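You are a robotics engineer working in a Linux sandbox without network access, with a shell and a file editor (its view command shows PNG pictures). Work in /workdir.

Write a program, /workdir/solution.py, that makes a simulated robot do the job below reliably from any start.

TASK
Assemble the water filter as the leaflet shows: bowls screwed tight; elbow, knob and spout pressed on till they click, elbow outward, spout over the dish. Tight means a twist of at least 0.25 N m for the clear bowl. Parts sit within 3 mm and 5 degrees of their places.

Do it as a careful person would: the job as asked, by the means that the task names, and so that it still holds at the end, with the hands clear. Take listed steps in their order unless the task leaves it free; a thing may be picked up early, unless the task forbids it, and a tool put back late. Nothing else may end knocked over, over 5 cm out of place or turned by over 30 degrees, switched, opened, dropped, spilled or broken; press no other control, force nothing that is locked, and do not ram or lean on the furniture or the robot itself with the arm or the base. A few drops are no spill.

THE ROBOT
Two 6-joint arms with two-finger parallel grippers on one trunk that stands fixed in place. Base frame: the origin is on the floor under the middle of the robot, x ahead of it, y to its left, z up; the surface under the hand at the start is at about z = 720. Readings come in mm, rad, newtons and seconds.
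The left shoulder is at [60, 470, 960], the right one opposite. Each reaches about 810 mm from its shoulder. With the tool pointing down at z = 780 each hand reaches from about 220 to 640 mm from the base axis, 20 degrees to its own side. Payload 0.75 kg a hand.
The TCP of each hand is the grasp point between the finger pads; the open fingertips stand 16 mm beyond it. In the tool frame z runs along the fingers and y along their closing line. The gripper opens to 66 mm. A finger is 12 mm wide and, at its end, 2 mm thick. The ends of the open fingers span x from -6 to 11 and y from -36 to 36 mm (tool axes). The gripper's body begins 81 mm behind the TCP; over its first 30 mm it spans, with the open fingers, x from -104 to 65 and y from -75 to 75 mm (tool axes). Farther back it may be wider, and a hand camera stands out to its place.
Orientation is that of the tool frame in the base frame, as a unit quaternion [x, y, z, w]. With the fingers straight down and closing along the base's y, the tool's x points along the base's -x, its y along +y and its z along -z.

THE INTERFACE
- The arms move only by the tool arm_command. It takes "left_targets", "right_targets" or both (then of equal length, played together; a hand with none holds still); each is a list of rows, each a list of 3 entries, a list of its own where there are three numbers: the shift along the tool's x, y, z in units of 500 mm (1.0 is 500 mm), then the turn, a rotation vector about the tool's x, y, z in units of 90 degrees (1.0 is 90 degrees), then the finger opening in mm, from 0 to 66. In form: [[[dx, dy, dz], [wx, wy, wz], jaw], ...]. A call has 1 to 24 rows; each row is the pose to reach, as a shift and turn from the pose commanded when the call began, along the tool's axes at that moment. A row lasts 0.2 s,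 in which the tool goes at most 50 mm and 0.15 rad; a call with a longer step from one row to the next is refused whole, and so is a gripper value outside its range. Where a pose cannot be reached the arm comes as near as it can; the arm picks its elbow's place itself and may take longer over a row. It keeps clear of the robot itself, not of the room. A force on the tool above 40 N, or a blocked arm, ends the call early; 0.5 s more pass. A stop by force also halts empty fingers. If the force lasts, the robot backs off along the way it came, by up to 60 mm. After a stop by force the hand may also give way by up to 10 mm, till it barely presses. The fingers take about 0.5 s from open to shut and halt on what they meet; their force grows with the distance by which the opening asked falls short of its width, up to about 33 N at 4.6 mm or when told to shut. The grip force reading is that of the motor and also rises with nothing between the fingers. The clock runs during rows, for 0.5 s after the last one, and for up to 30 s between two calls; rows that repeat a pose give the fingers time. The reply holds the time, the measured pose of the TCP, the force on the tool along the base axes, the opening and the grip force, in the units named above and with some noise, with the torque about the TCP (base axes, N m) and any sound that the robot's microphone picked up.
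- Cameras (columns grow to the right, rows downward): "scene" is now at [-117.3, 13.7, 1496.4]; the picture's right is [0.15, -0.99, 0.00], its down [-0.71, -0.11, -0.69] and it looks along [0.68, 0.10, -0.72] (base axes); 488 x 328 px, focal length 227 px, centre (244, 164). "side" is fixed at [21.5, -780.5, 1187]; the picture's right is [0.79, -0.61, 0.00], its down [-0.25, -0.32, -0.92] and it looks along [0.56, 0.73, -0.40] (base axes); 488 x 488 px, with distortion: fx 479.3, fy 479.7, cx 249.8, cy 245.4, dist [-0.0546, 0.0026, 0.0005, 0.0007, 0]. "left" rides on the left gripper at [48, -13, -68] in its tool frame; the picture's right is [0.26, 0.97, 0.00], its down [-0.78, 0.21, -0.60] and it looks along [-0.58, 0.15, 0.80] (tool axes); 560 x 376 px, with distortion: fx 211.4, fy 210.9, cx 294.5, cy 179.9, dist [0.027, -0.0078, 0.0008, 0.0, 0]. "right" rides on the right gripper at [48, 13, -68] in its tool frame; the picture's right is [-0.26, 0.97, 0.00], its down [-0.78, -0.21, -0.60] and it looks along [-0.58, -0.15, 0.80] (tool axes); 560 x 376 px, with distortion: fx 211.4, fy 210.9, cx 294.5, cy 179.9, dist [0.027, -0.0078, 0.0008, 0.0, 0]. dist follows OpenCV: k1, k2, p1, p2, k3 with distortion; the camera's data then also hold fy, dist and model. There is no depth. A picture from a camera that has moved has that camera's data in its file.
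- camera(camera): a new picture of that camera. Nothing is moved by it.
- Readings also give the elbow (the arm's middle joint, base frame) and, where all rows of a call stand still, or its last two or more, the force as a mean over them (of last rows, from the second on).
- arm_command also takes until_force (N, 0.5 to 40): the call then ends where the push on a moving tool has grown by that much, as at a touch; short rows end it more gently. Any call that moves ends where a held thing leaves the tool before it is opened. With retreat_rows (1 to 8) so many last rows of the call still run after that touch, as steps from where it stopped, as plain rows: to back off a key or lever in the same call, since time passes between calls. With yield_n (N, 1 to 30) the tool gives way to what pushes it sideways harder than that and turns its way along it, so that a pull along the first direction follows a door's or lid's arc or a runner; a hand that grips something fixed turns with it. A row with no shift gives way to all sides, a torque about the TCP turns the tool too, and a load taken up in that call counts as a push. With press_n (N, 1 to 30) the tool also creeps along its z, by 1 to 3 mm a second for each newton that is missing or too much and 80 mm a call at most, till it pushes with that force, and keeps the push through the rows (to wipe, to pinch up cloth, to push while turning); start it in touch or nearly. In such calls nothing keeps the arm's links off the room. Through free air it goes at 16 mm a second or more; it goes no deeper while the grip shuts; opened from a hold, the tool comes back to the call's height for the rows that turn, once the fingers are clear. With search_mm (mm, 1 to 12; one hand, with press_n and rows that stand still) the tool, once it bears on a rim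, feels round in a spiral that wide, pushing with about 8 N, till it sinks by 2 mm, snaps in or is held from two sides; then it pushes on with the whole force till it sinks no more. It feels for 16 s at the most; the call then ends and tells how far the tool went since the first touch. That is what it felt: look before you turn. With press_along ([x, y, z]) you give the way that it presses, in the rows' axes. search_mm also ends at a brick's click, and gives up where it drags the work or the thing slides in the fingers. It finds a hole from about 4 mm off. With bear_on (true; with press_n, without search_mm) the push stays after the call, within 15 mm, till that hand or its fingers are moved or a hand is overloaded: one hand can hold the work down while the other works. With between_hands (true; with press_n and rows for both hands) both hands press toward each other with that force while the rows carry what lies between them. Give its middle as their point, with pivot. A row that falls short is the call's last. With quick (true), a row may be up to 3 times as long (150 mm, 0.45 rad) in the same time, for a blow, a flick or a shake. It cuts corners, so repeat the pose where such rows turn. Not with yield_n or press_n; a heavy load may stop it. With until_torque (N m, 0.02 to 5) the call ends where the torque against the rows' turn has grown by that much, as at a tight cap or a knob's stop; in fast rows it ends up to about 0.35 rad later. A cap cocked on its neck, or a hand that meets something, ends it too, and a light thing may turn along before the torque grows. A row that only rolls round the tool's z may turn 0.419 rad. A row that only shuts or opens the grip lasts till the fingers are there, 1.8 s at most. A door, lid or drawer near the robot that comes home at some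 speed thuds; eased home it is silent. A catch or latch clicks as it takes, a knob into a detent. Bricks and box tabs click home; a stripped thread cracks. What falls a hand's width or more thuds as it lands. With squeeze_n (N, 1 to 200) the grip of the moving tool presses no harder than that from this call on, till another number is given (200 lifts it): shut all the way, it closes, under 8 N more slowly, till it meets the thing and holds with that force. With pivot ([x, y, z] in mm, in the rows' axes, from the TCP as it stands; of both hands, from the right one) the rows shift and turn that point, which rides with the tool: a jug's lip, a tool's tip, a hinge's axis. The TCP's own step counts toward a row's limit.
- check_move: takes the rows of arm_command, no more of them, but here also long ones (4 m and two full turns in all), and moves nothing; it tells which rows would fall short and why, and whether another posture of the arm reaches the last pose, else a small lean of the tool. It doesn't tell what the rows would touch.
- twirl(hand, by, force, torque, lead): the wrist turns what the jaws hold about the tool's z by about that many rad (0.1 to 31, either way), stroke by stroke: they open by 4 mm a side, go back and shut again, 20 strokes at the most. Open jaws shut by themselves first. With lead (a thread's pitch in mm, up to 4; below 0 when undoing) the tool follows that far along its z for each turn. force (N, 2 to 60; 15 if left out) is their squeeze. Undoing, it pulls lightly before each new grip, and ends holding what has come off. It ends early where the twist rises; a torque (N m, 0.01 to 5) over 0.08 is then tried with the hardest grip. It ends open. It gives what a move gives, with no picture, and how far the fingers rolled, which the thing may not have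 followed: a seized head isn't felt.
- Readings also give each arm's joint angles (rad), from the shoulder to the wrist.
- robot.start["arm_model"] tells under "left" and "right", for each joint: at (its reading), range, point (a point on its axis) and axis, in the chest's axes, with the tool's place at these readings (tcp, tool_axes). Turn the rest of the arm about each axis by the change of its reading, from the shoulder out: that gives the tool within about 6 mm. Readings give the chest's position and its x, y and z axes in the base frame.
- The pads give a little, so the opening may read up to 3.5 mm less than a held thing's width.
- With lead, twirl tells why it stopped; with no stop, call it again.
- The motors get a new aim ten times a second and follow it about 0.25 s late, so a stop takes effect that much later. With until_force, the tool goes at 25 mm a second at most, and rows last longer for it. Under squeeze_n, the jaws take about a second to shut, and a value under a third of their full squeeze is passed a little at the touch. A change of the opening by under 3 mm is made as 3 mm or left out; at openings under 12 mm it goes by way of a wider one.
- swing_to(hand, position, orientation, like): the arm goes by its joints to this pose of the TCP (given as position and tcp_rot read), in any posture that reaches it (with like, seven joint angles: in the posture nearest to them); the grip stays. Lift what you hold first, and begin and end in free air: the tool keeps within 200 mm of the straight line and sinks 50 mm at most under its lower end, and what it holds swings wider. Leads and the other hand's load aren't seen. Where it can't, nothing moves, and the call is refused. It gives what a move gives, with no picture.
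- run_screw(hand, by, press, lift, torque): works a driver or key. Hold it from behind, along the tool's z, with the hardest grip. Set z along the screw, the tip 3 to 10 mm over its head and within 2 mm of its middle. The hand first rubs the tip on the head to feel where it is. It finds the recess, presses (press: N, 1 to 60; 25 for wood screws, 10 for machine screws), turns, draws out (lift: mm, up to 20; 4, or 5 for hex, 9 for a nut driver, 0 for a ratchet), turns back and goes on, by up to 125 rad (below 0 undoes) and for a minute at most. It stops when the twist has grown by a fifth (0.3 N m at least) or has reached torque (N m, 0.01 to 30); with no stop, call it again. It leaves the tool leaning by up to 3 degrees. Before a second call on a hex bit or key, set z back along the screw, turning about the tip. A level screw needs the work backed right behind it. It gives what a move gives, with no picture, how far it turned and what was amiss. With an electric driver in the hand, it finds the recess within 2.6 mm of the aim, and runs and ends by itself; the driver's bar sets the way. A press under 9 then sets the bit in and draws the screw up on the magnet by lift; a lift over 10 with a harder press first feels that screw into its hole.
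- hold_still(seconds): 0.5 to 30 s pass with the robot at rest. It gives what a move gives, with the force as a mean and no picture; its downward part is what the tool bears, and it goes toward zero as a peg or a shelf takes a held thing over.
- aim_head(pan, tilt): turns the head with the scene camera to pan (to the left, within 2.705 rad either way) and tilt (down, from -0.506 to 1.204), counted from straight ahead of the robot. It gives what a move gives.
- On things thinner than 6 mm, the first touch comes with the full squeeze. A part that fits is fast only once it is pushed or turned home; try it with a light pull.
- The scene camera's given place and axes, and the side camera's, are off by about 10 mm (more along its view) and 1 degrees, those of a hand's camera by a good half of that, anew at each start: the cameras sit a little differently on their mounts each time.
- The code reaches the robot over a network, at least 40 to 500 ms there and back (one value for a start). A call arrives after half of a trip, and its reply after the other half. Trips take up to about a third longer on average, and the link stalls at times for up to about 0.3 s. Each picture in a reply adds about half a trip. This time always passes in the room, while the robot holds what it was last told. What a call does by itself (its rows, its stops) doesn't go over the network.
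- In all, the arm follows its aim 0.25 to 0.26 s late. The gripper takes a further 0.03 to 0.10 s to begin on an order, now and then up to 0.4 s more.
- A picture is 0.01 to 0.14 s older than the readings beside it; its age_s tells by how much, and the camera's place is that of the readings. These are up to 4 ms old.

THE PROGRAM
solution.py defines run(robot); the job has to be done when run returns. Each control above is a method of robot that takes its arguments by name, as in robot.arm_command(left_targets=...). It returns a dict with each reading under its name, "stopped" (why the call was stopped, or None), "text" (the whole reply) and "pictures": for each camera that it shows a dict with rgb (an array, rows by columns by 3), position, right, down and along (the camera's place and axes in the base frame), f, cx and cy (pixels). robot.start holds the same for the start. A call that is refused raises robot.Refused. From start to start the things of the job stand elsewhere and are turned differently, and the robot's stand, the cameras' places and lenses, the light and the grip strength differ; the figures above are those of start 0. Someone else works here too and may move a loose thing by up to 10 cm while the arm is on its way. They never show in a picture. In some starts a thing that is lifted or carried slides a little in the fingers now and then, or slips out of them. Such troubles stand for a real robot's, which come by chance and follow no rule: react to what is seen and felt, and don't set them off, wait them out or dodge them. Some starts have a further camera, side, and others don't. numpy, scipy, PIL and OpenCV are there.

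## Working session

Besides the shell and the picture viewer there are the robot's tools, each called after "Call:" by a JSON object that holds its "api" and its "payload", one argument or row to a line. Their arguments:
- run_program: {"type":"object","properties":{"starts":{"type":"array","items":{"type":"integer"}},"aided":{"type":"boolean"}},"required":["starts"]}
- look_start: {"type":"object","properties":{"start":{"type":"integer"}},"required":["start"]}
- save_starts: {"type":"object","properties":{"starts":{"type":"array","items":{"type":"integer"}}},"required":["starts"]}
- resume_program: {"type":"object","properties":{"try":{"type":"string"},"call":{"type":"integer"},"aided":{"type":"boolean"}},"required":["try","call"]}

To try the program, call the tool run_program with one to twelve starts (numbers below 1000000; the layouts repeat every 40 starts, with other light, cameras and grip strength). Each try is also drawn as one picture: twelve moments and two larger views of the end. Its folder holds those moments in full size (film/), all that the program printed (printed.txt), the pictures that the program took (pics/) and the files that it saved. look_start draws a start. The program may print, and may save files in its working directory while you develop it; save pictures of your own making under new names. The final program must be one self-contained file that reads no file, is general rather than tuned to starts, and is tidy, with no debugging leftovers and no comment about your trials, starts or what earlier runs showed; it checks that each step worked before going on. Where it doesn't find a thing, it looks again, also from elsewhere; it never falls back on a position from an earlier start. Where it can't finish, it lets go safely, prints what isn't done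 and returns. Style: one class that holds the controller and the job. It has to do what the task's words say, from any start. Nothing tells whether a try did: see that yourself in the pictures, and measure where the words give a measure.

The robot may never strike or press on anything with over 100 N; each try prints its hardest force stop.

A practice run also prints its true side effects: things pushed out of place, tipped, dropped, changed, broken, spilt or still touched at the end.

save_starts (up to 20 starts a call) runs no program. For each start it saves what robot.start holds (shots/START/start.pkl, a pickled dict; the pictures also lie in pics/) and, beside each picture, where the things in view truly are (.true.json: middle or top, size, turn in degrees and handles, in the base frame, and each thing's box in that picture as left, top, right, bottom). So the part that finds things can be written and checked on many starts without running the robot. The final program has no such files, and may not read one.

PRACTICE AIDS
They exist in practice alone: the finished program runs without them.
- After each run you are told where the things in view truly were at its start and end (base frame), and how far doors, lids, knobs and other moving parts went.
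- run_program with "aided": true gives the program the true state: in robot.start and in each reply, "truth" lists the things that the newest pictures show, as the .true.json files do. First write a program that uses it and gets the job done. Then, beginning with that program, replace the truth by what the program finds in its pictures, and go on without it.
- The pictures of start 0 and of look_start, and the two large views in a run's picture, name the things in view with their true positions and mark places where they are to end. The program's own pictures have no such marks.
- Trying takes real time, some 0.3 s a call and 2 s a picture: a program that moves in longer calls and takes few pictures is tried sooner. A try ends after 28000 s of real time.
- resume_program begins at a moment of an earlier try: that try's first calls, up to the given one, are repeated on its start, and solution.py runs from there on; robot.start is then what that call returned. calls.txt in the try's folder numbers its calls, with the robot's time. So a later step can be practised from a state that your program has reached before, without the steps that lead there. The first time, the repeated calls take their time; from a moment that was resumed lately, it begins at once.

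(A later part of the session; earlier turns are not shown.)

```bash
cd /workdir; ls; ls dev runs tmp; wc -l dev/*.py; nproc; free -g
```

```text
dev
pics
runs
shots
solution.py
start0
tmp
dev:
__pycache__
calib_base.py
calib_finger.py
calib_kin.py
kin.py
lib.py
models.py
sheet.py
vis.py

runs:
003_start1
004_start0
005_start2
006_start13
006_start22
006_start6
007_start6
008_start13
008_start22
008_start6

tmp:
a.png
b.png
basefits.pkl
c.png
s.png
sides0.png
sides1.png
truth.py
z.py
   36 dev/calib_base.py
   45 dev/calib_finger.py
   41 dev/calib_kin.py
   23 dev/kin.py
   58 dev/lib.py
    9 dev/models.py
   15 dev/sheet.py
  149 dev/vis.py
  376 total
2
               total        used        free      shared  buff/cache   available
Mem:               3           0           3           0           0           3
Swap:              0           0           0
```

```bash
cd /workdir; cat dev/kin.py dev/lib.py dev/vis.py dev/models.py dev/sheet.py
```

```text
import numpy as np
from scipy.spatial.transform import Rotation as Rot
def rx(a): c,s=np.cos(a),np.sin(a); return np.array([[1,0,0],[0,c,-s],[0,s,c]])
def ry(a): c,s=np.cos(a),np.sin(a); return np.array([[c,0,s],[0,1,0],[-s,0,c]])
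def rz(a): c,s=np.cos(a),np.sin(a); return np.array([[c,-s,0],[s,c,0],[0,0,1]])
SG={'left':-1,'right':1}
def fk(hand,q):
    s=SG[hand]; p=np.array([60,-470.*s,960])
    R=rz(s*q[0])@ry(q[1]); p=p+R@[60,0,300]
    R=R@ry(q[3]); p=p+R@[0,0,300]
    R=R@rz(s*q[4])@ry(q[5])@rz(s*q[6])
    return p+R@[0,0,199.7],R
if __name__=='__main__':
    import pickle
    for s in range(0,40,8):
        d=pickle.load(open(f'/workdir/shots/{s}/start.pkl','rb'))
        for h in SG:
            for q in (d[h+'_joint angles'],d['arm_model'][h]['at']):
                p,R=fk(h,q); print(s,h,np.round(p-d[h+'_position'],1),np.round(np.degrees(Rot.from_matrix(R.T@Rot.from_quat(d[h+'_tcp_rot']).as_matrix()).as_rotvec()),2))
        for c,p in d['pictures'].items(): print('   ',c,p['rgb'].shape,p['f'],p['cx'],p['cy'],p.get('dist'),p['position'])
        for h in SG:
            R=Rot.from_quat(d[h+'_tcp_rot']).as_matrix(); c=d['pictures'][h]
            print('   ',np.round(R.T@(c['position']-d[h+'_position']),1),np.round(R.T@c['along'],3),np.round(R.T@c['right'],3))
import numpy as np, pickle, time
from scipy.spatial.transform import Rotation as Rot
from kin import *
LO=np.array([-3.054,-1.815,0,0.035,-3.054,-1.8326,-3.054]); HI=np.array([3.054,1.2217,0,3.1067,3.054,2.199,3.054])
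def unit(v): v=np.asarray(v,float); return v/np.linalg.norm(v)
def ik(hand,p,R):
    s=SG[hand]; w=np.asarray(p)-R[:,2]*199.7-[60,-470.*s,960]
    h=np.arctan2(w[1],w[0]); r=np.hypot(w[0],w[1]); d=np.hypot(r,w[2]); a=np.hypot(60,300); b=300
    if d>a+b: return []
    g=np.arccos((d*d-a*a-b*b)/(2*a*b)); q2=np.arctan2(r,w[2])-np.arctan2(b*np.sin(g),a+b*np.cos(g))-np.arctan2(60,300); q4=g+np.arctan2(60,300)
    M=(rz(h)@ry(q2+q4)).T@R; out=[]
    for k in (1,-1):
        q6=k*np.arccos(np.clip(M[2,2],-1,1)); q5=np.arctan2(k*M[1,2],k*M[0,2]); q7=np.arctan2(k*M[2,1],-k*M[2,0])
        q=np.array([s*h,q2,0,q4,s*q5,q6,s*q7])
        if (q>=LO).all() and (q<=HI).all(): out.append(q)
    return out
def tool(az,tilt,roll=0):
    "tool z tilted by tilt from straight down toward azimuth az; roll 0 = camera on the near/under side"
    return rz(np.radians(az))@ry(np.pi-np.radians(tilt))@rz(np.radians(roll))
class Dev:
    def __init__(s,robot):
        s.r=robot; s.last=robot.start; s.log=[]; s.shots=[]; s.jaw={h:66 for h in SG}
        s.cmd={h:s.pose(h) for h in SG}
    def pose(s,h): return np.array(s.last[h+'_position'],float),Rot.from_quat(s.last[h+'_tcp_rot']).as_matrix()
    def q(s,h): return np.array(s.last[h+'_joint angles'])
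    def rows(s,h,poses,jaw=None,**kw):
        if jaw is not None: s.jaw[h]=jaw
        for i in range(0,len(poses),24):
            p0,R0=s.cmd[h]; ch=poses[i:i+24]
            rows=[[(R0.T@(p-p0)/500).tolist(),(Rot.from_matrix(R0.T@R).as_rotvec()/(np.pi/2)).tolist(),s.jaw[h]] for p,R in ch]
            s.last=s.r.arm_command(**{h+'_targets':rows},**kw)
            s.cmd[h]=ch[-1]
            s.log.append(dict(hand=h,cmd=ch[-1],kw=kw,reply={k:v for k,v in s.last.items() if k!='pictures'}))
            if s.last['stopped']:
                print('STOP',s.last['stopped']); s.cmd[h]=s.pose(h); break
        return s.last
    def goto(s,h,p,R=None,step=40,astep=0.13,hold=0,**kw):
        p0,R0=s.cmd[h]; p=np.asarray(p,float); R=R0 if R is None else R
        w=Rot.from_matrix(R0.T@R).as_rotvec(); n=max(1,int(np.ceil(max(np.linalg.norm(p-p0)/step,np.linalg.norm(w)/astep))))
        P=[(p0+(p-p0)*k/n,R0@Rot.from_rotvec(w*k/n).as_matrix()) for k in range(1,n+1)]+[(p,R)]*hold
        return s.rows(h,P,**kw)
    def jmove(s,h,p,R,**kw):
        q0=s.q(h); sol=ik(h,*s.cmd[h]); 
        if sol: q0=min(sol,key=lambda q:np.abs(q-q0).sum())
        sol=ik(h,p,R)
        if not sol: print('no ik',h,p); return None
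        q1=min(sol,key=lambda q:np.abs(q-q0).sum()); n=1
        while True:
            P=[fk(h,q0+(q1-q0)*k/n) for k in range(n+1)]; P[0]=s.cmd[h]
            if all(np.linalg.norm(a[0]-b[0])<45 and Rot.from_matrix(a[1].T@b[1]).magnitude()<0.14 for a,b in zip(P,P[1:])): break
            n+=1
        return s.rows(h,P[1:],**kw)
    def snap(s,h,tag=''):
        r=s.r.camera(camera=h); d=dict(pic=r['pictures'][h],cam=h,tag=tag,truth=r.get('truth'),reply={k:v for k,v in s.last.items() if k!='pictures'},cmd=dict(s.cmd))
        s.shots.append(d); return d
    def save(s): pickle.dump(dict(log=s.log,shots=s.shots,start=s.r.start),open('data.pkl','wb'))
    def err(s,h):
        p,R=s.pose(h); return np.round(p-s.cmd[h][0],1),np.round(np.degrees(Rot.from_matrix(R@s.cmd[h][1].T).as_rotvec()),2)
import numpy as np, cv2
from types import SimpleNamespace as NS
cv2.setNumThreads(1)
X,Y,Z=np.eye(3)
def unit(v):
    v=np.asarray(v,float); return v/np.maximum(np.linalg.norm(v,axis=-1,keepdims=True),1e-9)
def turn(w): return cv2.Rodrigues(np.asarray(w,float))[0]
def rotvec(R):
    from scipy.spatial.transform import Rotation
    return Rotation.from_matrix(R[:3,:3]).as_rotvec()
def pose(p=(0,0,0),R=None):
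    T=np.eye(4); T[:3,3]=p
    if R is not None: T[:3,:3]=R
    return T
def inv(T): return pose(-T[:3,:3].T@T[:3,3],T[:3,:3].T)
def carry(T,P): return np.asarray(P,float)@T[:3,:3].T+T[:3,3]
def twist(x): return pose(x[:3],turn(x[3:]))
def untwist(T): return np.r_[T[:3,3],rotvec(T)]
def cross(a,b):
    return np.stack([a[...,1]*b[...,2]-a[...,2]*b[...,1],a[...,2]*b[...,0]-a[...,0]*b[...,2],a[...,0]*b[...,1]-a[...,1]*b[...,0]],-1)
def dot(a,b): return np.einsum('...i,...i',a,b)
# log brightness, red/green, blue/green, spread of brightness, spread of hue
COLOURS=dict(white=(0.6,0,0,0.4,0.15),shade=(-0.1,0,0,0.4,0.15),blue=(-0.1,-0.6,0.55,0.6,0.3),red=(-0.2,1.0,-0.1,0.6,0.35),
  orange=(-0.1,0.6,-0.5,0.6,0.3),black=(-1.1,0,0.03,0.5,0.2),green=(-0.35,-0.9,-0.55,0.6,0.3),grey=(0.25,0,0.03,0.6,0.14),
  brass=(-0.2,0.25,-0.9,0.6,0.35),wood=(0,0.35,-0.42,0.5,0.2),chrome=(0.1,0,0,1.5,0.14),table=(-0.15,-0.235,-0.2,0.5,0.12),glass=(-0.2,-0.2,-0.08,0.5,0.1),finger=(-1.5,0,0,0.6,0.3))
NAMES=list(COLOURS); TONES=np.array(list(COLOURS.values()),np.float32)
def tone(rgb):
    l=np.log(rgb+0.08)
    return np.stack([np.log(rgb.mean(-1)+0.02),l[...,0]-l[...,1],l[...,2]-l[...,1]],-1)
def likeness(t,ref):
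    d=((t[...,0]-ref[...,0])/ref[...,3])**2+((t[...,1]-ref[...,1])**2+(t[...,2]-ref[...,2])**2)/ref[...,4]**2
    return 1/(1+0.25*d*d+0.5*d)
def shape(rounds=(),boxes=(),tubes=(),lines=(),step=3.0):
    """rounds: (foot, axis, length, radius, bore, bevel, side colour, cap colour, ends); boxes: (low, high, bevel, colour); tubes: (points, radius, colour)"""
    rows,solids=[],[]
    def add(P,T,N1,N2,rad,c1,c2):
        P=np.asarray(P,float); b=lambda v:np.broadcast_to(v,P.shape)
        rows.append(np.c_[P,b(T),b(N1),b(N2),np.tile([rad,NAMES.index(c1),NAMES.index(c2),len(rows)],(len(P),1))])
    along=lambda n:((np.arange(max(1,round(n/step)))+0.5)/max(1,round(n/step)))[:,None]
    for foot,axis,length,r,bore,bevel,side,cap,ends in rounds:
        foot,axis=np.array(foot,float),unit(axis); u=unit(np.cross(axis,X if abs(axis[0])<0.9 else Y))
        a=2*np.pi*along(max(6.3*r,12*step)); out=np.cos(a)*u+np.sin(a)*np.cross(axis,u); T=np.cross(axis,out)
        solids.append(np.r_[foot,axis,length,r,bore])
        if 's' in ends: add(foot+axis*length*along(length),axis,0,0,r,side,side)
        for key,at,up in(('f',0,-axis),('t',length,axis)):
            if key in ends: add(foot+axis*at-up*bevel+out*(r-bevel),T,up,out,bevel,cap,side)
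            if key.upper() in ends: add(foot+axis*at+out*bore,T,up,-out,0,cap,'shade' if cap=='white' else 'black')
    for low,high,bevel,colour in boxes:
        low,high=np.array(low,float)+bevel,np.array(high,float)-bevel
        for i in range(3):
            e,f,g=np.roll(np.eye(3),-i,0)
            for s in(0,1):
                for t in(0,1):
                    if i==2 or (t,s)[i]: add(low+(high-low)*(s*f+t*g+e*along((high-low)[i]/2)),e,f*(2*s-1),g*(2*t-1),bevel,colour,colour)
    for points,r,colour in tubes:
            n=np.linalg.norm(b-a); add(a+(b-a)*along(n),(b-a)/n,0,0,r,colour,colour); solids.append(np.r_[a,(b-a)/n,n,r,0])
    for a,b,out,count,colour in lines:
        add(a+(b-a)*along(count*step),unit(b-a),out,out,0,colour,colour)
    A=np.concatenate(rows)
    return NS(P=A[:,:3],T=A[:,3:6],N1=A[:,6:9],N2=A[:,9:12],rad=A[:,12:13],c1=A[:,13].astype(int),c2=A[:,14].astype(int),part=A[:,15].astype(int),
              solids=np.array(solids).reshape(-1,9),boxes=np.array([[np.add(b[0],0.4*b[2]),np.subtract(b[1],0.4*b[2])] for b in boxes]).reshape(-1,2,3))
def hidden(S,eye,P,grow=-0.3):
    d=P-eye; n=np.linalg.norm(d,axis=1,keepdims=True); d=d/n; far=n-0.7; out=np.zeros(len(P),bool)
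    if len(S.solids):
        foot,axis,length,r,bore=S.solids[:,:3],S.solids[:,3:6],*S.solids[:,6:].T
        o=eye-foot; oz=dot(o,axis); dz=d@axis.T+1e-9
        a=np.maximum(1-dz*dz,1e-9); b=(d@o.T-dz*oz)/a; c=(dot(o,o)-oz*oz)
        half=lambda r:np.sqrt(np.maximum(b*b-(c-r*r)/a,0))
        t0,t1=(-grow-oz)/dz,(length+grow-oz)/dz; h=half(r+grow); k=half(np.maximum(bore-grow,0)*(bore>0))
        lo=np.maximum(np.maximum(np.minimum(t0,t1),-b-h),0); hi=np.minimum(np.minimum(np.maximum(t0,t1),-b+h),far)
        out|=(hi-lo-np.maximum(np.minimum(hi,-b+k)-np.maximum(lo,-b-k),0)>0.05).any(1)
    for low,high in S.boxes:
        t0,t1=(low-grow-eye)/(d+1e-9),(high+grow-eye)/(d+1e-9)
        out|=np.minimum(np.maximum(t0,t1).min(1),far[:,0])>np.maximum(np.minimum(t0,t1).max(1),0)
    return out
def contour(S,eye,keep=None):
    v=eye-S.P; v=v-S.T*dot(v,S.T)[:,None]; far=np.linalg.norm(v,axis=1,keepdims=True)+1e-9; v=v/far
    s=np.minimum(S.rad/far,1); w=cross(S.T,v)*np.sqrt(1-s*s); f1,f2=dot(v,S.N1)>0,dot(v,S.N2)>0
    n=np.concatenate([s*v+w,s*v-w,unit(S.N1+S.N2)]); N=len(v); rep=lambda a:np.concatenate([a,a,a])
    P=rep(S.P)+n*rep(S.rad); out=n.copy(); out[2*N:]=S.N2-S.N1
    colour=np.concatenate([np.where(f1,S.c1,S.c2)]*2+[S.c1])
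    if keep is None:
        ok=(dot(n,rep(S.N1))>=0)&(dot(n,rep(S.N2))>=0); ok[2*N:]=(dot(v,S.N1)>0.1)&(dot(v,S.N2)>0.1)&(S.c1!=S.c2)
        keep=np.flatnonzero(ok); keep=keep[~hidden(S,eye,P[keep])]
    return NS(P=P[keep],T=S.T[keep%N],out=out[keep],colour=colour[keep],keep=keep,part=S.part[keep%N])
def table_colour(rgb):
    x=rgb[::3,::3].reshape(-1,3).astype(np.float32)+1; a,b=np.log(x[:,0]/x[:,1]),np.log(x[:,2]/x[:,1])
    m=(a+b<-0.33)&(a<-0.1)&(b<-0.05)&(x[:,1]>45)&(a>-0.7)
    return np.median(x[m],0) if m.mean()>0.02 else None
def make_view(pic,white=None):
    white=table_colour(pic['rgb']) if white is None else white
    rgb=cv2.GaussianBlur(pic['rgb'].astype(np.float32),(0,0),0.6)*np.float32([0.77,1,0.8]/white)
    return NS(rgb=rgb,f=np.array([pic['f'],pic.get('fy',pic['f'])]),c=np.array([pic['cx'],pic['cy']]),dist=pic.get('dist',np.zeros(5)),
              T=pose(pic['position'],np.linalg.svd(np.array([pic['right'],pic['down'],pic['along']]).T)[0]@np.linalg.svd(np.array([pic['right'],pic['down'],pic['along']]).T)[2]),free=np.ones(rgb.shape[:2],np.float32))
HALF=0.5
def project(V,Q):
    z=np.maximum(Q[...,2],1.0); x,y=Q[...,0]/z,Q[...,1]/z; r=np.minimum(x*x+y*y,4); k1,k2,p1,p2,k3=V.dist; g=1+r*(k1+r*(k2+r*k3))
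    return np.stack([x*g+2*p1*x*y+p2*(r+2*x*x),y*g+p1*(r+2*y*y)+2*p2*x*y],-1)*V.f+V.c-HALF
def sample(img,uv):
    uv=uv.astype(np.float32); flat=uv.reshape(-1,uv.shape[-2],2) if uv.ndim>2 else uv[None]
    return cv2.remap(img,flat,None,cv2.INTER_LINEAR).reshape(uv.shape[:-1]+img.shape[2:])
def find_edges(V,S,T,reach,others=()):
    """T: object in the camera's frame"""
    eye=inv(T)[:3,3]; C=contour(S,eye); Q=carry(T,C.P); uv=project(V,Q); R=T[:3,:3].T
    t=project(V,Q+0.1*C.T@R)-uv; size=np.linalg.norm(t,axis=1); n=unit(t[:,::-1]*[1,-1]); n*=np.sign(dot(n,project(V,Q+0.1*C.out@R)-uv))[:,None]
    ok=(Q[:,2]>15)&(uv>3).all(1)&(uv<np.array(V.rgb.shape[1::-1])-4).all(1)
    if ok.any(): ok&=sample(V.free,uv)>0.5
    for S2,T2 in others:
        i=np.flatnonzero(ok); back=inv(T2); ok[i]=~hidden(S2,back[:3,3],carry(back,Q[i]),1.0)
    E=NS(P=C.P[ok],n=n[ok],uv=uv[ok],keep=C.keep[ok],part=C.part[ok],colour=C.colour[ok],size=size[ok]*10,w=np.zeros(ok.sum()),at=uv[ok])
    if not ok.any(): return E
    s=np.arange(-reach-2,reach+3.); pts=E.uv[:,None]+s[:,None]*E.n[:,None]
    rgb=sample(V.rgb,pts); like=likeness(tone(rgb),TONES[E.colour][:,None]); free=sample(V.free,pts)>0.99
    grad=np.linalg.norm(rgb[:,2:]-rgb[:,:-2],axis=2); g0,g1,g2=grad[:,:-2],grad[:,1:-1],grad[:,2:]
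    gate=np.maximum(like[:,:-4],like[:,1:-3])-np.minimum(like[:,4:],like[:,3:-1])
    score=np.clip(gate*3,0,1)*np.minimum(g1/0.25,1)*((g1>=g0)&(g1>g2)&free[:,:-4]&free[:,4:])
    k=np.argmax(score*np.exp(-0.5*(s[2:-2]/(0.7*reach+0.5))**2),1); i=np.arange(len(k))
    off=s[2:-2][k]+0.5*(g0-g2)[i,k]/np.minimum((g0-2*g1+g2)[i,k],-1e-6)*(score[i,k]>0)
    E.at=E.uv+off[:,None]*E.n; E.w=score[i,k]*(score[i,k]>0.1)
    return E
def equations(V,E,T):
    """residuals and their slopes to a twist of the object about the camera"""
    Q=carry(T,E.P); uv=project(V,Q); r=dot(E.n,E.at-uv)
    g=np.stack([dot(E.n,project(V,Q+0.01*e)-uv)*100 for e in np.eye(3)],1)
    return r,g,Q
def fit(V,S,T,info,reaches=(12,8,5,3,2),others=(),T0=None):
    """info: 6x6 prior information on the twist in the object's frame"""
    T0=T if T0 is None else T0
    for reach in reaches:
        E=find_edges(V,S,T,reach,others)
        if (E.w>0).sum()<6: return NS(T=T,E=E,good=0.0,count=0,info=info,rms=9.)
        for scale in(0.6*reach,0.3*reach,0.25*reach):
            r,g,Q=equations(V,E,T); g=g@T[:3,:3]; J=np.c_[g,cross(E.P,g)]
            w=E.w*np.minimum(E.size/1.5,1)/(1+(r/scale)**2)**2/(0.7+0.15*reach)**2
            H=(J.T*w)@J
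            T=T@twist(np.linalg.solve(H+info,(J.T*w)@r-info@untwist(inv(T0)@T)))
    r=equations(V,E,T)[0]; hit=(E.w>0)&(np.abs(r)<1.2); E.r=r
    return NS(T=T,E=E,good=hit.mean(),count=int(hit.sum()),info=H,rms=np.sqrt(np.mean(r[hit]**2)) if hit.any() else 9.)
def prior(mm,deg): return np.diag(1/np.r_[np.broadcast_to(mm,3),np.radians(np.broadcast_to(deg,3))]**2)
def draw(V,fits,scale=2,box=None,rot=False):
    im=cv2.resize(np.clip(V.rgb*120,0,255).astype(np.uint8),None,fx=scale,fy=scale,interpolation=cv2.INTER_CUBIC)
    for F in fits:
        E=F.E; uv=project(V,carry(F.T,E.P)); r=dot(E.n,E.at-uv)
        for p,w,e in zip(uv,E.w,r):
            cv2.circle(im,tuple(((p+0.5)*scale*16-8).astype(int)),8 if scale<3 else 16,(255,255,0) if w>0 and abs(e)<1.2 else (255,0,255),-1,cv2.LINE_AA,4)
    if box is not None:
        x,y,w,h=box; x=int(np.clip(x,0,V.rgb.shape[1]-w)); y=int(np.clip(y,0,V.rgb.shape[0]-h)); im=im[int(y*scale):int((y+h)*scale),int(x*scale):int((x+w)*scale)]
    return im
from vis import *
BASE=dict(y0=-141.3,top=29.,bev=3.,n1=133.8,n2=46.5,n3=-40.7,nx=0.,nr=24.5,nb=21.,nh=45.,sr=5.9,sh=52.,ey=199.,ex=0.,er=4.75,eh=43.6,ky=-114.,kx=-27.9,kr=3.8,kh=43.4,py=-114.,px=24.3,pr=6.4,ph=43.4,tw=37.4,th=11.7,dy=-185.,dr=32.,db=28.9,dh=17.6,w=49.4,y1=223.5,y2=-223.5)
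def base_shape(p):
    p=NS(**p); R=[]
    for y in(p.n1,p.n2,p.n3):
        R+=[((p.nx,y,p.top),Z,p.nh-p.top,p.nr,p.nb,0,'white','white','T'),((p.nx,y,p.top),Z,p.sh-p.top,p.sr,0,0,'shade','white','t')]
    R+=[((p.ex,p.ey,p.top),Z,p.eh-p.top,p.er,0,0.7,'blue','blue','st'),((p.kx,p.ky,p.top),Z,p.kh-p.top,p.kr,0,0.7,'brass','brass','st'),((p.px,p.py,p.top),Z,p.ph-p.top,p.pr,0,0.7,'shade','shade','st'),
        ((0,p.dy,p.th),Z,p.dh-p.th,p.dr,p.db,0,'white','white','T')]
    return shape(R,[((-p.w,p.y0,0),(p.w,p.y1,p.top),p.bev,'white'),((-p.tw,p.y2,0),(p.tw,p.y0+3,p.th),1.0,'white')])
import sys,pickle,numpy as np,cv2
def sheet(ims,out,cols=4,scale=1.0,rot=True,labels=None):
    T=[]
    for i,im in enumerate(ims):
        im=np.ascontiguousarray(im[::-1,::-1] if rot else im)
        if scale!=1: im=cv2.resize(im,None,fx=scale,fy=scale,interpolation=cv2.INTER_CUBIC if scale>1 else cv2.INTER_AREA)
        im=im.copy(); cv2.putText(im,str(i if labels is None else labels[i]),(3,16),0,0.5,(255,255,0),1); T.append(im)
    h=max(t.shape[0] for t in T); w=max(t.shape[1] for t in T); rows=(len(T)+cols-1)//cols
    W=np.zeros((rows*h,min(cols,len(T))*w,3),np.uint8)
    for i,t in enumerate(T): W[i//cols*h:i//cols*h+t.shape[0],i%cols*w:i%cols*w+t.shape[1]]=t
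    cv2.imwrite(out,W[...,::-1])
if __name__=='__main__':
    d=pickle.load(open(sys.argv[1]+'/data.pkl','rb'))['shots']
    idx=eval(sys.argv[2]) if len(sys.argv)>2 and sys.argv[2]!='all' else range(len(d))
    sheet([d[i]['pic']['rgb'] for i in idx],'/workdir/tmp/s.png',cols=int(sys.argv[4]) if len(sys.argv)>4 else 4,scale=float(sys.argv[3]) if len(sys.argv)>3 else 0.8,labels=list(idx))
```

```bash
cd /workdir; cat dev/calib_kin.py dev/calib_finger.py dev/calib_base.py tmp/truth.py; cat solution.py; cat shots/0/pics/*scene.true.json | head -c 2500; ls shots/0 shots/0/pics pics start0/pics
```

```text
import sys,pickle; sys.path[:0]=['/workdir/dev']
from vis import *
from kin import rz,ry,SG
from lib import ik
from scipy.optimize import least_squares
np.set_printoptions(precision=2,suppress=True,linewidth=200)
A=pickle.load(open('tmp/basefits.pkl','rb'))
def chain(hand,q):
    s=SG[hand]; p=np.array([60,-470.*s,960]); ax=[];pt=[]
    R=rz(s*q[0]); ax+=[s*Z,R[:,1]]; pt+=[p,p]
    R=R@ry(q[1]); p=p+R@[60,0,300]; ax.append(R[:,1]); pt.append(p)
    R=R@ry(q[2]); p=p+R@[0,0,300]; ax.append(s*R[:,2]); pt.append(p)
    R=R@rz(s*q[3]); ax.append(R[:,1]); pt.append(p)
    R=R@ry(q[4]); ax.append(s*R[:,2]); pt.append(p); R=R@rz(s*q[5])
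    return pose(p+R@[0,0,199.7],R),np.array(ax),np.array(pt)
def grav(hand,q):
    T,ax,pt=chain(hand,q); m=[(0.8,(pt[1]+pt[2])/2,2),(0.7,(pt[2]+pt[3])/2,3),(0.9,T[:3,3]-110*T[:3,2],6)]
    return np.array([sum(ax[j]@np.cross(c-pt[j],[0,0,-9.81e-3*k]) for k,c,n in m if j<n) for j in range(6)])
def mount(h):
    s=SG[h]; a=unit([-0.577,-0.153*s,0.802]); r=unit([-0.256*s,0.9667,0]); return pose([48,13*s,-68],np.array([r,np.cross(a,r),a]).T)
if __name__=='__main__':
  for run in sorted({a['run'] for a in A}):
    for h in SG:
        L=[a for a in A if a['run']==run and a['hand']==h and a['good']>0.75 and a['count']>130]
        for a in L:
            a['q']=np.array(a['reply'][h+'_joint angles'])[[0,1,3,4,5,6]]; a['g']=grav(h,a['q'])
            qc=min(ik(h,*a['cmd']),key=lambda q:np.abs(q[[0,1,3,4,5,6]]-a['q']).sum())[[0,1,3,4,5,6]]; a['lag']=qc-a['q']
            C=np.linalg.inv(a['info'])*3+np.diag([0.3**2]*3+[0.001**2]*3); a['W']=np.linalg.cholesky(np.linalg.inv(C)).T
        def err(x,a,mode):
            dq=x[6:12]*0.01
            if mode>0: dq=dq+x[12:18]*a['g']*0.01
            if mode>1: dq=dq+x[18:24]*np.tanh(a['g']/0.05)*0.01
            if mode>2: dq=dq+x[24:30]*np.sign(a['lag'])*0.01
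            Tc=chain(h,a['q']+dq)[0]@mount(h)@twist(x[:6]*[1,1,1,.01,.01,.01])
            return Tc,untwist(inv(a['T'])@inv(Tc)@a['B']@pose([0,0,x[30]]))
        for mode in(0,1,2,3):
            f=lambda x:np.r_[np.concatenate([a['W']@err(x,a,mode)[1] for a in L]),x/5]
            x=least_squares(f,np.zeros(31),loss='soft_l1').x
            E=np.array([untwist(inv(err(x,a,mode)[0])@a['B']@pose([0,0,x[30]])@inv(a['T'])) for a in L]); E[:,3:]*=57.3
            print(run,h,len(L),mode,'chi',np.sqrt(np.mean(f(x)**2)).round(2),'mad',np.median(np.abs(E),0)*1.5)
            if mode in(3,): print('   mount',x[:6],'off',x[6:12],'\n   comp',x[12:18],'bl',x[18:24],'lag',x[24:30],'z',x[30:])
import sys,time,pickle; sys.path[:0]=['/workdir/dev']
from sheet import sheet
from calib_kin import mount,SG
from vis import *
np.set_printoptions(precision=2,suppress=True,linewidth=200)
def fshape(w,p):
    p=NS(**p); L=[]
    for s in(1,-1):
        m=np.array([1,s,1.]); A=np.array([p.xa,w/2+p.ya,16]); B=np.array([p.xb,w/2+p.yb,p.zb]); A0=np.array([p.xc,w/2+p.yc,16])
        L+=[((A+[p.ax*2,p.ay*2,-2])*m,(A+[p.ax*45,p.ay*45,-45])*m,X,30,'finger'),((B+[p.bx*2,p.by*2,-2])*m,(B+[p.bx*55,p.by*55,-55])*m,-Y*s,30,'finger'),((0.8*A0+0.2*B)*m,(0.2*A0+0.8*B)*m,Z,10,'finger')]
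    return shape(lines=L)
p=dict(xa=6.,ya=2.,xb=-6.,yb=0.,zb=16.,xc=6.,yc=0.,ax=0.25,ay=0.4,bx=-0.2,by=0.)
sets=[]
for run in('008_start6','008_start22','008_start13'):
    D=pickle.load(open(f'runs/{run}/data.pkl','rb'))['shots']
    for h in SG: sets.append(NS(name=run,h=h,V=[(make_view(x['pic']),x['reply'][h+'_width']) for x in D if x['cam']==h and x['tag']>10]))
for s in range(40):
    d=pickle.load(open(f'shots/{s}/start.pkl','rb'))
    for h in SG: sets.append(NS(name=s,h=h,V=[(make_view(d['pictures'][h]),65.9)]))
def step(S,p,reach,names=()):
    n=6+len(names); H=np.zeros((n,n)); b=np.zeros(n); P=prior([5,5,10],0.7); H[:6,:6]=P; b[:6]=-P@S.x; T=inv(mount(S.h)@twist(S.x)); hits=[]; S.F=[]
    for V,w in S.V:
        sh=fshape(w,p); E=find_edges(V,sh,T,reach); r,g,Q=equations(V,E,T); J=-np.c_[g,cross(Q,g)]
        if names: J=np.c_[J,np.stack([dot(g@T[:3,:3],contour(fshape(w,{**p,k:p[k]+0.001}),inv(T)[:3,3],E.keep).P-E.P)*1000 for k in names],1)]
        wt=E.w/(1+(r/(0.5*reach))**2)**2/(0.7+0.15*reach)**2; H+=(J.T*wt)@J; b+=(J.T*wt)@r; hits.append(np.mean((E.w>0)&(np.abs(r)<1.0))); S.F.append(NS(T=T,E=E))
    S.good=np.mean(hits); return H,b
for S in sets:
    S.x=np.zeros(6)
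    for reach in(45,40,30,20,14,10): H,b=step(S,p,reach); S.x=S.x+np.linalg.solve(H,b)
names=['xa','ya','xb','xc','ax','ay','bx','by','zb','yb']
for it,reach in enumerate((12,10,8,6,4,3,3,2,2,2)):
    HH=np.diag([1,1,1,1,10,10,10,100,4,4.]); bb=np.zeros(len(names)); parts=[]
    for S in sets:
        H,b=step(S,p,reach,names); Ai=np.linalg.inv(H[:6,:6]); parts.append((Ai,H[:6,6:],b[:6]))
        if it<4 or S.good>0.55: HH+=H[6:,6:]-H[6:,:6]@Ai@H[:6,6:]; bb+=b[6:]-H[6:,:6]@Ai@b[:6]
    d=np.linalg.solve(HH,bb); p={**p,**{k:p[k]+v for k,v in zip(names,d)}}
    for S,(Ai,C,b) in zip(sets,parts): S.x=S.x+Ai@(b-C@d)
    if it==4:
        for S in sets:
            S.x=np.zeros(6)
            for r_ in(45,40,30,20,14,10,6,4): H,b=step(S,p,r_); S.x=S.x+np.linalg.solve(H,b)
print({k:round(float(v),3) for k,v in p.items()},np.sqrt(np.diag(np.linalg.inv(HH))))
for S in sets[:6]: print(S.name,S.h,S.x*[1,1,1,100,100,100],round(S.good,2),np.sqrt(np.diag(np.linalg.inv(step(S,p,2)[0])))*[1,1,1,100,100,100])
G=np.array([S.x*[1,1,1,100,100,100] for S in sets if S.good>0.55]); print(len(G),G.mean(0),G.std(0),np.abs(G).max(0))
S=sets[1]; sheet([draw(S.V[i][0],[S.F[i]],2,(100,60,400,316)) for i in(0,3)]+[draw(S.V[0][0],[S.F[0]],2,(100,60,400,316)) for S in(sets[0],sets[6])],'tmp/s.png',cols=2,rot=False)
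import sys,time,pickle; sys.path[:0]=['/workdir/dev']
from sheet import sheet
from models import *
import vis
views=[]
for run in('006_start6','006_start22','006_start13'):
    D=pickle.load(open(f'runs/{run}/data.pkl','rb')); B=[t for t in D['start']['truth'] if t['name']=='filter base'][0]['centre']
    for x in D['shots']:
        V=make_view(x['pic']); V.free=1-cv2.dilate((V.rgb.max(-1)<0.45).astype(np.float32),np.ones((3,3)))*(np.arange(376)>80)[:,None].astype(np.float32)
        V.B=pose([B[0],B[1],720]); V.run=run; V.hand=x['cam']; V.reply={k:v for k,v in x['reply'].items() if k not in('text','truth')}; V.cmd=x['cmd'][x['cam']]; views.append(V)
    del D
p=dict(BASE); S=base_shape(p)
for V in views:
    T=inv(V.T)@V.B
    V.F=max((fit(V,S,T@pose([0,dy,0]),prior(15,4),(24,16,10,6,4,2)) for dy in(0,-22,22,-45,45)),key=lambda F:F.count)
names=[k for k in p if k not in('y1','y2','nx','sh','nr','dr')]
def ba(p,views,reach):
    S=base_shape(p); Sk=[base_shape({**p,k:p[k]+0.001}) for k in names]; n=len(names); H=np.eye(n)/3**2; b=np.zeros(n); rs=[]
    for V in views:
        V.F=F=fit(V,S,V.F.T,prior(50,10),(reach,2))
        if F.good<0.5 or F.count<100: continue
        E=find_edges(V,S,F.T,reach); r,g,Q=equations(V,E,F.T); g=g@F.T[:3,:3]; J=np.c_[g,cross(E.P,g)]
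        eye=inv(F.T)[:3,3]; K=np.stack([dot(g,contour(s,eye,E.keep).P-E.P)*1000 if len(s.P)==len(S.P) else 0*r for s in Sk],1)
        w=E.w*np.minimum(E.size/1.5,1)/(1+(r/(0.4*reach))**2)**2
        A=(J.T*w)@J; C=(J.T*w)@K; H+=(K.T*w)@K-C.T@np.linalg.solve(A,C); b+=(K.T*w)@r-C.T@np.linalg.solve(A,(J.T*w)@r); rs.append((F.good,F.rms))
    d=np.linalg.solve(H,b); print(len(rs),np.mean(rs,0).round(3),np.abs(d).max().round(2))
    return {**p,**{k:p[k]+x for k,x in zip(names,d)}},np.sqrt(np.diag(np.linalg.inv(H)))
for reach in(4,3,3,2,2,2): p,sd=ba(p,views,reach)
print({k:(round(p[k],2),round(s,2)) for k,s in zip(names,sd)}.__repr__().replace('np.float64',''))
S=base_shape(p)
for V in views:
    T=inv(V.T)@V.B
    V.F=max([fit(V,S,V.F.T,prior(50,10),(3,2))]+[fit(V,S,fit(V,S,T@pose([0,dy,0]),prior(15,4),(24,16,10,6,4,2)).T,prior(50,10),(3,2)) for dy in(0,-22,22,-45,45)],key=lambda F:F.count)
pickle.dump([dict(run=V.run,hand=V.hand,reply=V.reply,cmd=V.cmd,Tread=V.T,B=V.B,T=V.F.T,info=V.F.info,good=V.F.good,count=V.F.count) for V in views],open('tmp/basefits.pkl','wb'))

sheet([draw(views[i],[views[i].F],2) for i in(18,42,54,60)],'tmp/s.png',cols=2,rot=False,scale=0.8)
import json,glob,pickle
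def truth(s):
    T={}
    for f in glob.glob(f'/workdir/shots/{s}/pics/*.true.json'):
        for t in json.load(open(f))['things']:
            T[(t['name'],tuple(t['centre']))]=t
    return [T[k] for k in sorted(T)]
if __name__=='__main__':
  for s in range(40):
    T=truth(s)
    o=f'{s:2d}'
    for n in ['filter base','chrome spout','blue inlet elbow','leaflet']:
        for t in T:
            if t['name']==n: o+=f" {n.split()[-1]} {[int(x) for x in t['centre']]} y{int(t['yaw'])} t{t['tilt']}"
    o+=' | '+' '.join(f"{t['name'].split()[-1]}:t{t['tilt']},z{int(t['centre'][2])}" for t in T if (t['name'].split()[-1] in('candle','dish','grid','knob','ring') and t['tilt']!=0) or (t['name']=='clear bowl' and (t['tilt']!=92 or t['centre'][2]!=748)))
    print(o)
  import numpy as np
  for n in ['bowl','candle','dish','grid','knob','elbow','spout','ring']:
    P=np.array([t['centre'] for s in range(40) for t in truth(s) if t['name'].endswith(n)])
    print(n,len(P),P.min(0),P.max(0))
import sys; sys.path.insert(0,'/workdir/dev')
from lib import *
def run(robot):
    D=Dev(robot); np.set_printoptions(precision=1,suppress=True,linewidth=200); J=[0,1,3,4,5,6]; rng=np.random.default_rng(1)
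    for h in SG:
        p=np.array([430,-400.*SG[h],960]); R=tool(0,-15)
        D.last=robot.swing_to(hand=h,position=p.tolist(),orientation=Rot.from_matrix(R).as_quat().tolist()); D.cmd[h]=(p,R)
        D.log.append(dict(hand=h,cmd=(p,R),kw='swing',reply={k:v for k,v in D.last.items() if k!='pictures'}))
        for j in(66,50,35,20,8,0,66):
            D.goto(h,p,R,jaw=j,hold=3); D.snap(h,j)
    for h in SG:
      s=-SG[h]
      for p,R in((np.array([450,200*s,900.]),tool(0,0)),(np.array([480,0,900.]),tool(-45*s,35)),(np.array([300,400*s,900.]),tool(0,0,60))):
        D.jmove(h,p,R); q0=min(ik(h,p,R),key=lambda q:abs(q[4]))
        for i in range(14):
            q=q0+rng.normal(0,1,7)*[0.012,0.015,0,0.015,0.01,0.01,0.01]; D.goto(h,*fk(h,q),hold=1,step=[45,10,4][i%3])
        for amp in(1,1,-1):
            D.goto(h,*fk(h,q0+rng.normal(0,1,7)*0.02))
            P=[fk(h,q0+amp*(1-k/16)*(-1)**(k//2)*np.array([.01,-.022,0,.022,.01,.01,.01])) for k in range(0,16)]+[fk(h,q0)]*2
            D.goto(h,*P[0]); D.rows(h,P); D.log[-1]['kw']='dither'
      D.jmove(h,np.array([300,450*s,1000.]),tool(0,0))
    D.save()
{"time_s": 0.0, "things": [{"name": "red seal ring", "centre": [413.0, 131.0, 734.0], "size": [58.0, 58.0, 4.0], "yaw": -87.0, "tilt": 0, "foot_top_z": [732.0, 736.0], "box": [229, 192, 242, 204]}, {"name": "sediment candle", "centre": [644.0, 362.0, 767.0], "size": [41.0, 41.0, 95.0], "yaw": -2.0, "tilt": 0, "foot_top_z": [720.0, 815.0], "box": [191, 141, 202, 159]}, {"name": "red seal ring", "centre": [415.0, 55.0, 734.0], "size": [58.0, 58.0, 4.0], "yaw": -94.0, "tilt": 0, "foot_top_z": [732.0, 736.0], "box": [247, 194, 261, 206]}, {"name": "carbon candle", "centre": [491.0, 352.0, 767.0], "size": [41.0, 41.0, 95.0], "yaw": 129.0, "tilt": 0, "foot_top_z": [720.0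, 815.0], "box": [182, 162, 195, 183]}, {"name": "red seal ring", "centre": [414.0, -56.0, 734.0], "size": [58.0, 58.0, 4.0], "yaw": -86.0, "tilt": 0, "foot_top_z": [732.0, 736.0], "box": [274, 197, 288, 209]}, {"name": "ceramic candle", "centre": [382.0, 397.0, 767.0], "size": [41.0, 41.0, 95.0], "yaw": -106.0, "tilt": 0, "foot_top_z": [720.0, 815.0], "box": [161, 180, 177, 202]}, {"name": "drip dish", "centre": [544.0, -294.0, 732.0], "size": [56.0, 56.0, 24.0], "yaw": -94.0, "tilt": 0, "foot_top_z": [720.0, 744.0], "box": [329, 179, 344, 192]}, {"name": "drip grid", "centre": [418.0, -246.0, 727.0], "size": [56.0, 56.0, 14.0], "yaw": -118.0, "tilt": 0, "foot_top_z": [720.0, 734.0], "box": [321, 202, 336, 215]}, {"name": "clear bowl", "centre": [391.0, 258.0, 748.0], "size": [58.0, 58.0, 99.0], "yaw": -57.0, "tilt": 92, "foot_top_z": [717.0, 779.0], "box": [190, 187, 217, 207]}, {"name": "clear bowl", "centre": [658.0, 455.0, 748.0], "size": [58.0, 58.0, 99.0], "yaw": 155.0, "tilt": 92, "foot_top_z": [717.0, 779.0], "box": [170, 138, 191, 158]}, {"name": "clear bowl", "centre": [637.0, 153.0, 748.0], "size": [58.0, 58.0, 99.0], "yaw": 56.0, "tilt": 92, "foot_top_z": [717.0, 779.0], "box": [228, 151, 251, 168]}, {"name": "blue inlet elbow", "centre": [455.0, -432.0, 729.0], "size": [36.0, 19.0, 34.0], "yaw": -60.0, "tilt": 92, "foot_top_z": [717.0, 740.0], "box": [371, 201, 381, 211]}, {"name": "green knob", "centre": [557.0, -381.0, 730.0], "size": [28.0, 28.0, 21.0], "yaw": 80.0, "tilt": 0, "foot_top_z": [720.0, 741.0], "box": [353, 182, 361, 189]}, {"name": "chrome spout", "centre": [689.0, -293.0, 730.0], "size": [90.0, 42.0, 157.0], "yaw": -14.0, "tilt": 89, "foot_top_z": [698.0, 762.0], "box": [314, 160, 349, 170]}, {"name": "filter base", "centre": [525.0, 2.0, 746.0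], "size": [447.0, 100pics:

shots/0:
pics
start.pkl

shots/0/pics:
000_left.json
000_left.png
000_left.true.json
000_right.json
000_right.png
000_right.true.json
000_scene.json
000_scene.png
000_scene.true.json
000_side.json
000_side.png
000_side.true.json

start0/pics:
000_left.json
000_left.png
000_right.json
000_right.png
000_scene.json
000_scene.png
000_side.json
000_side.png
```

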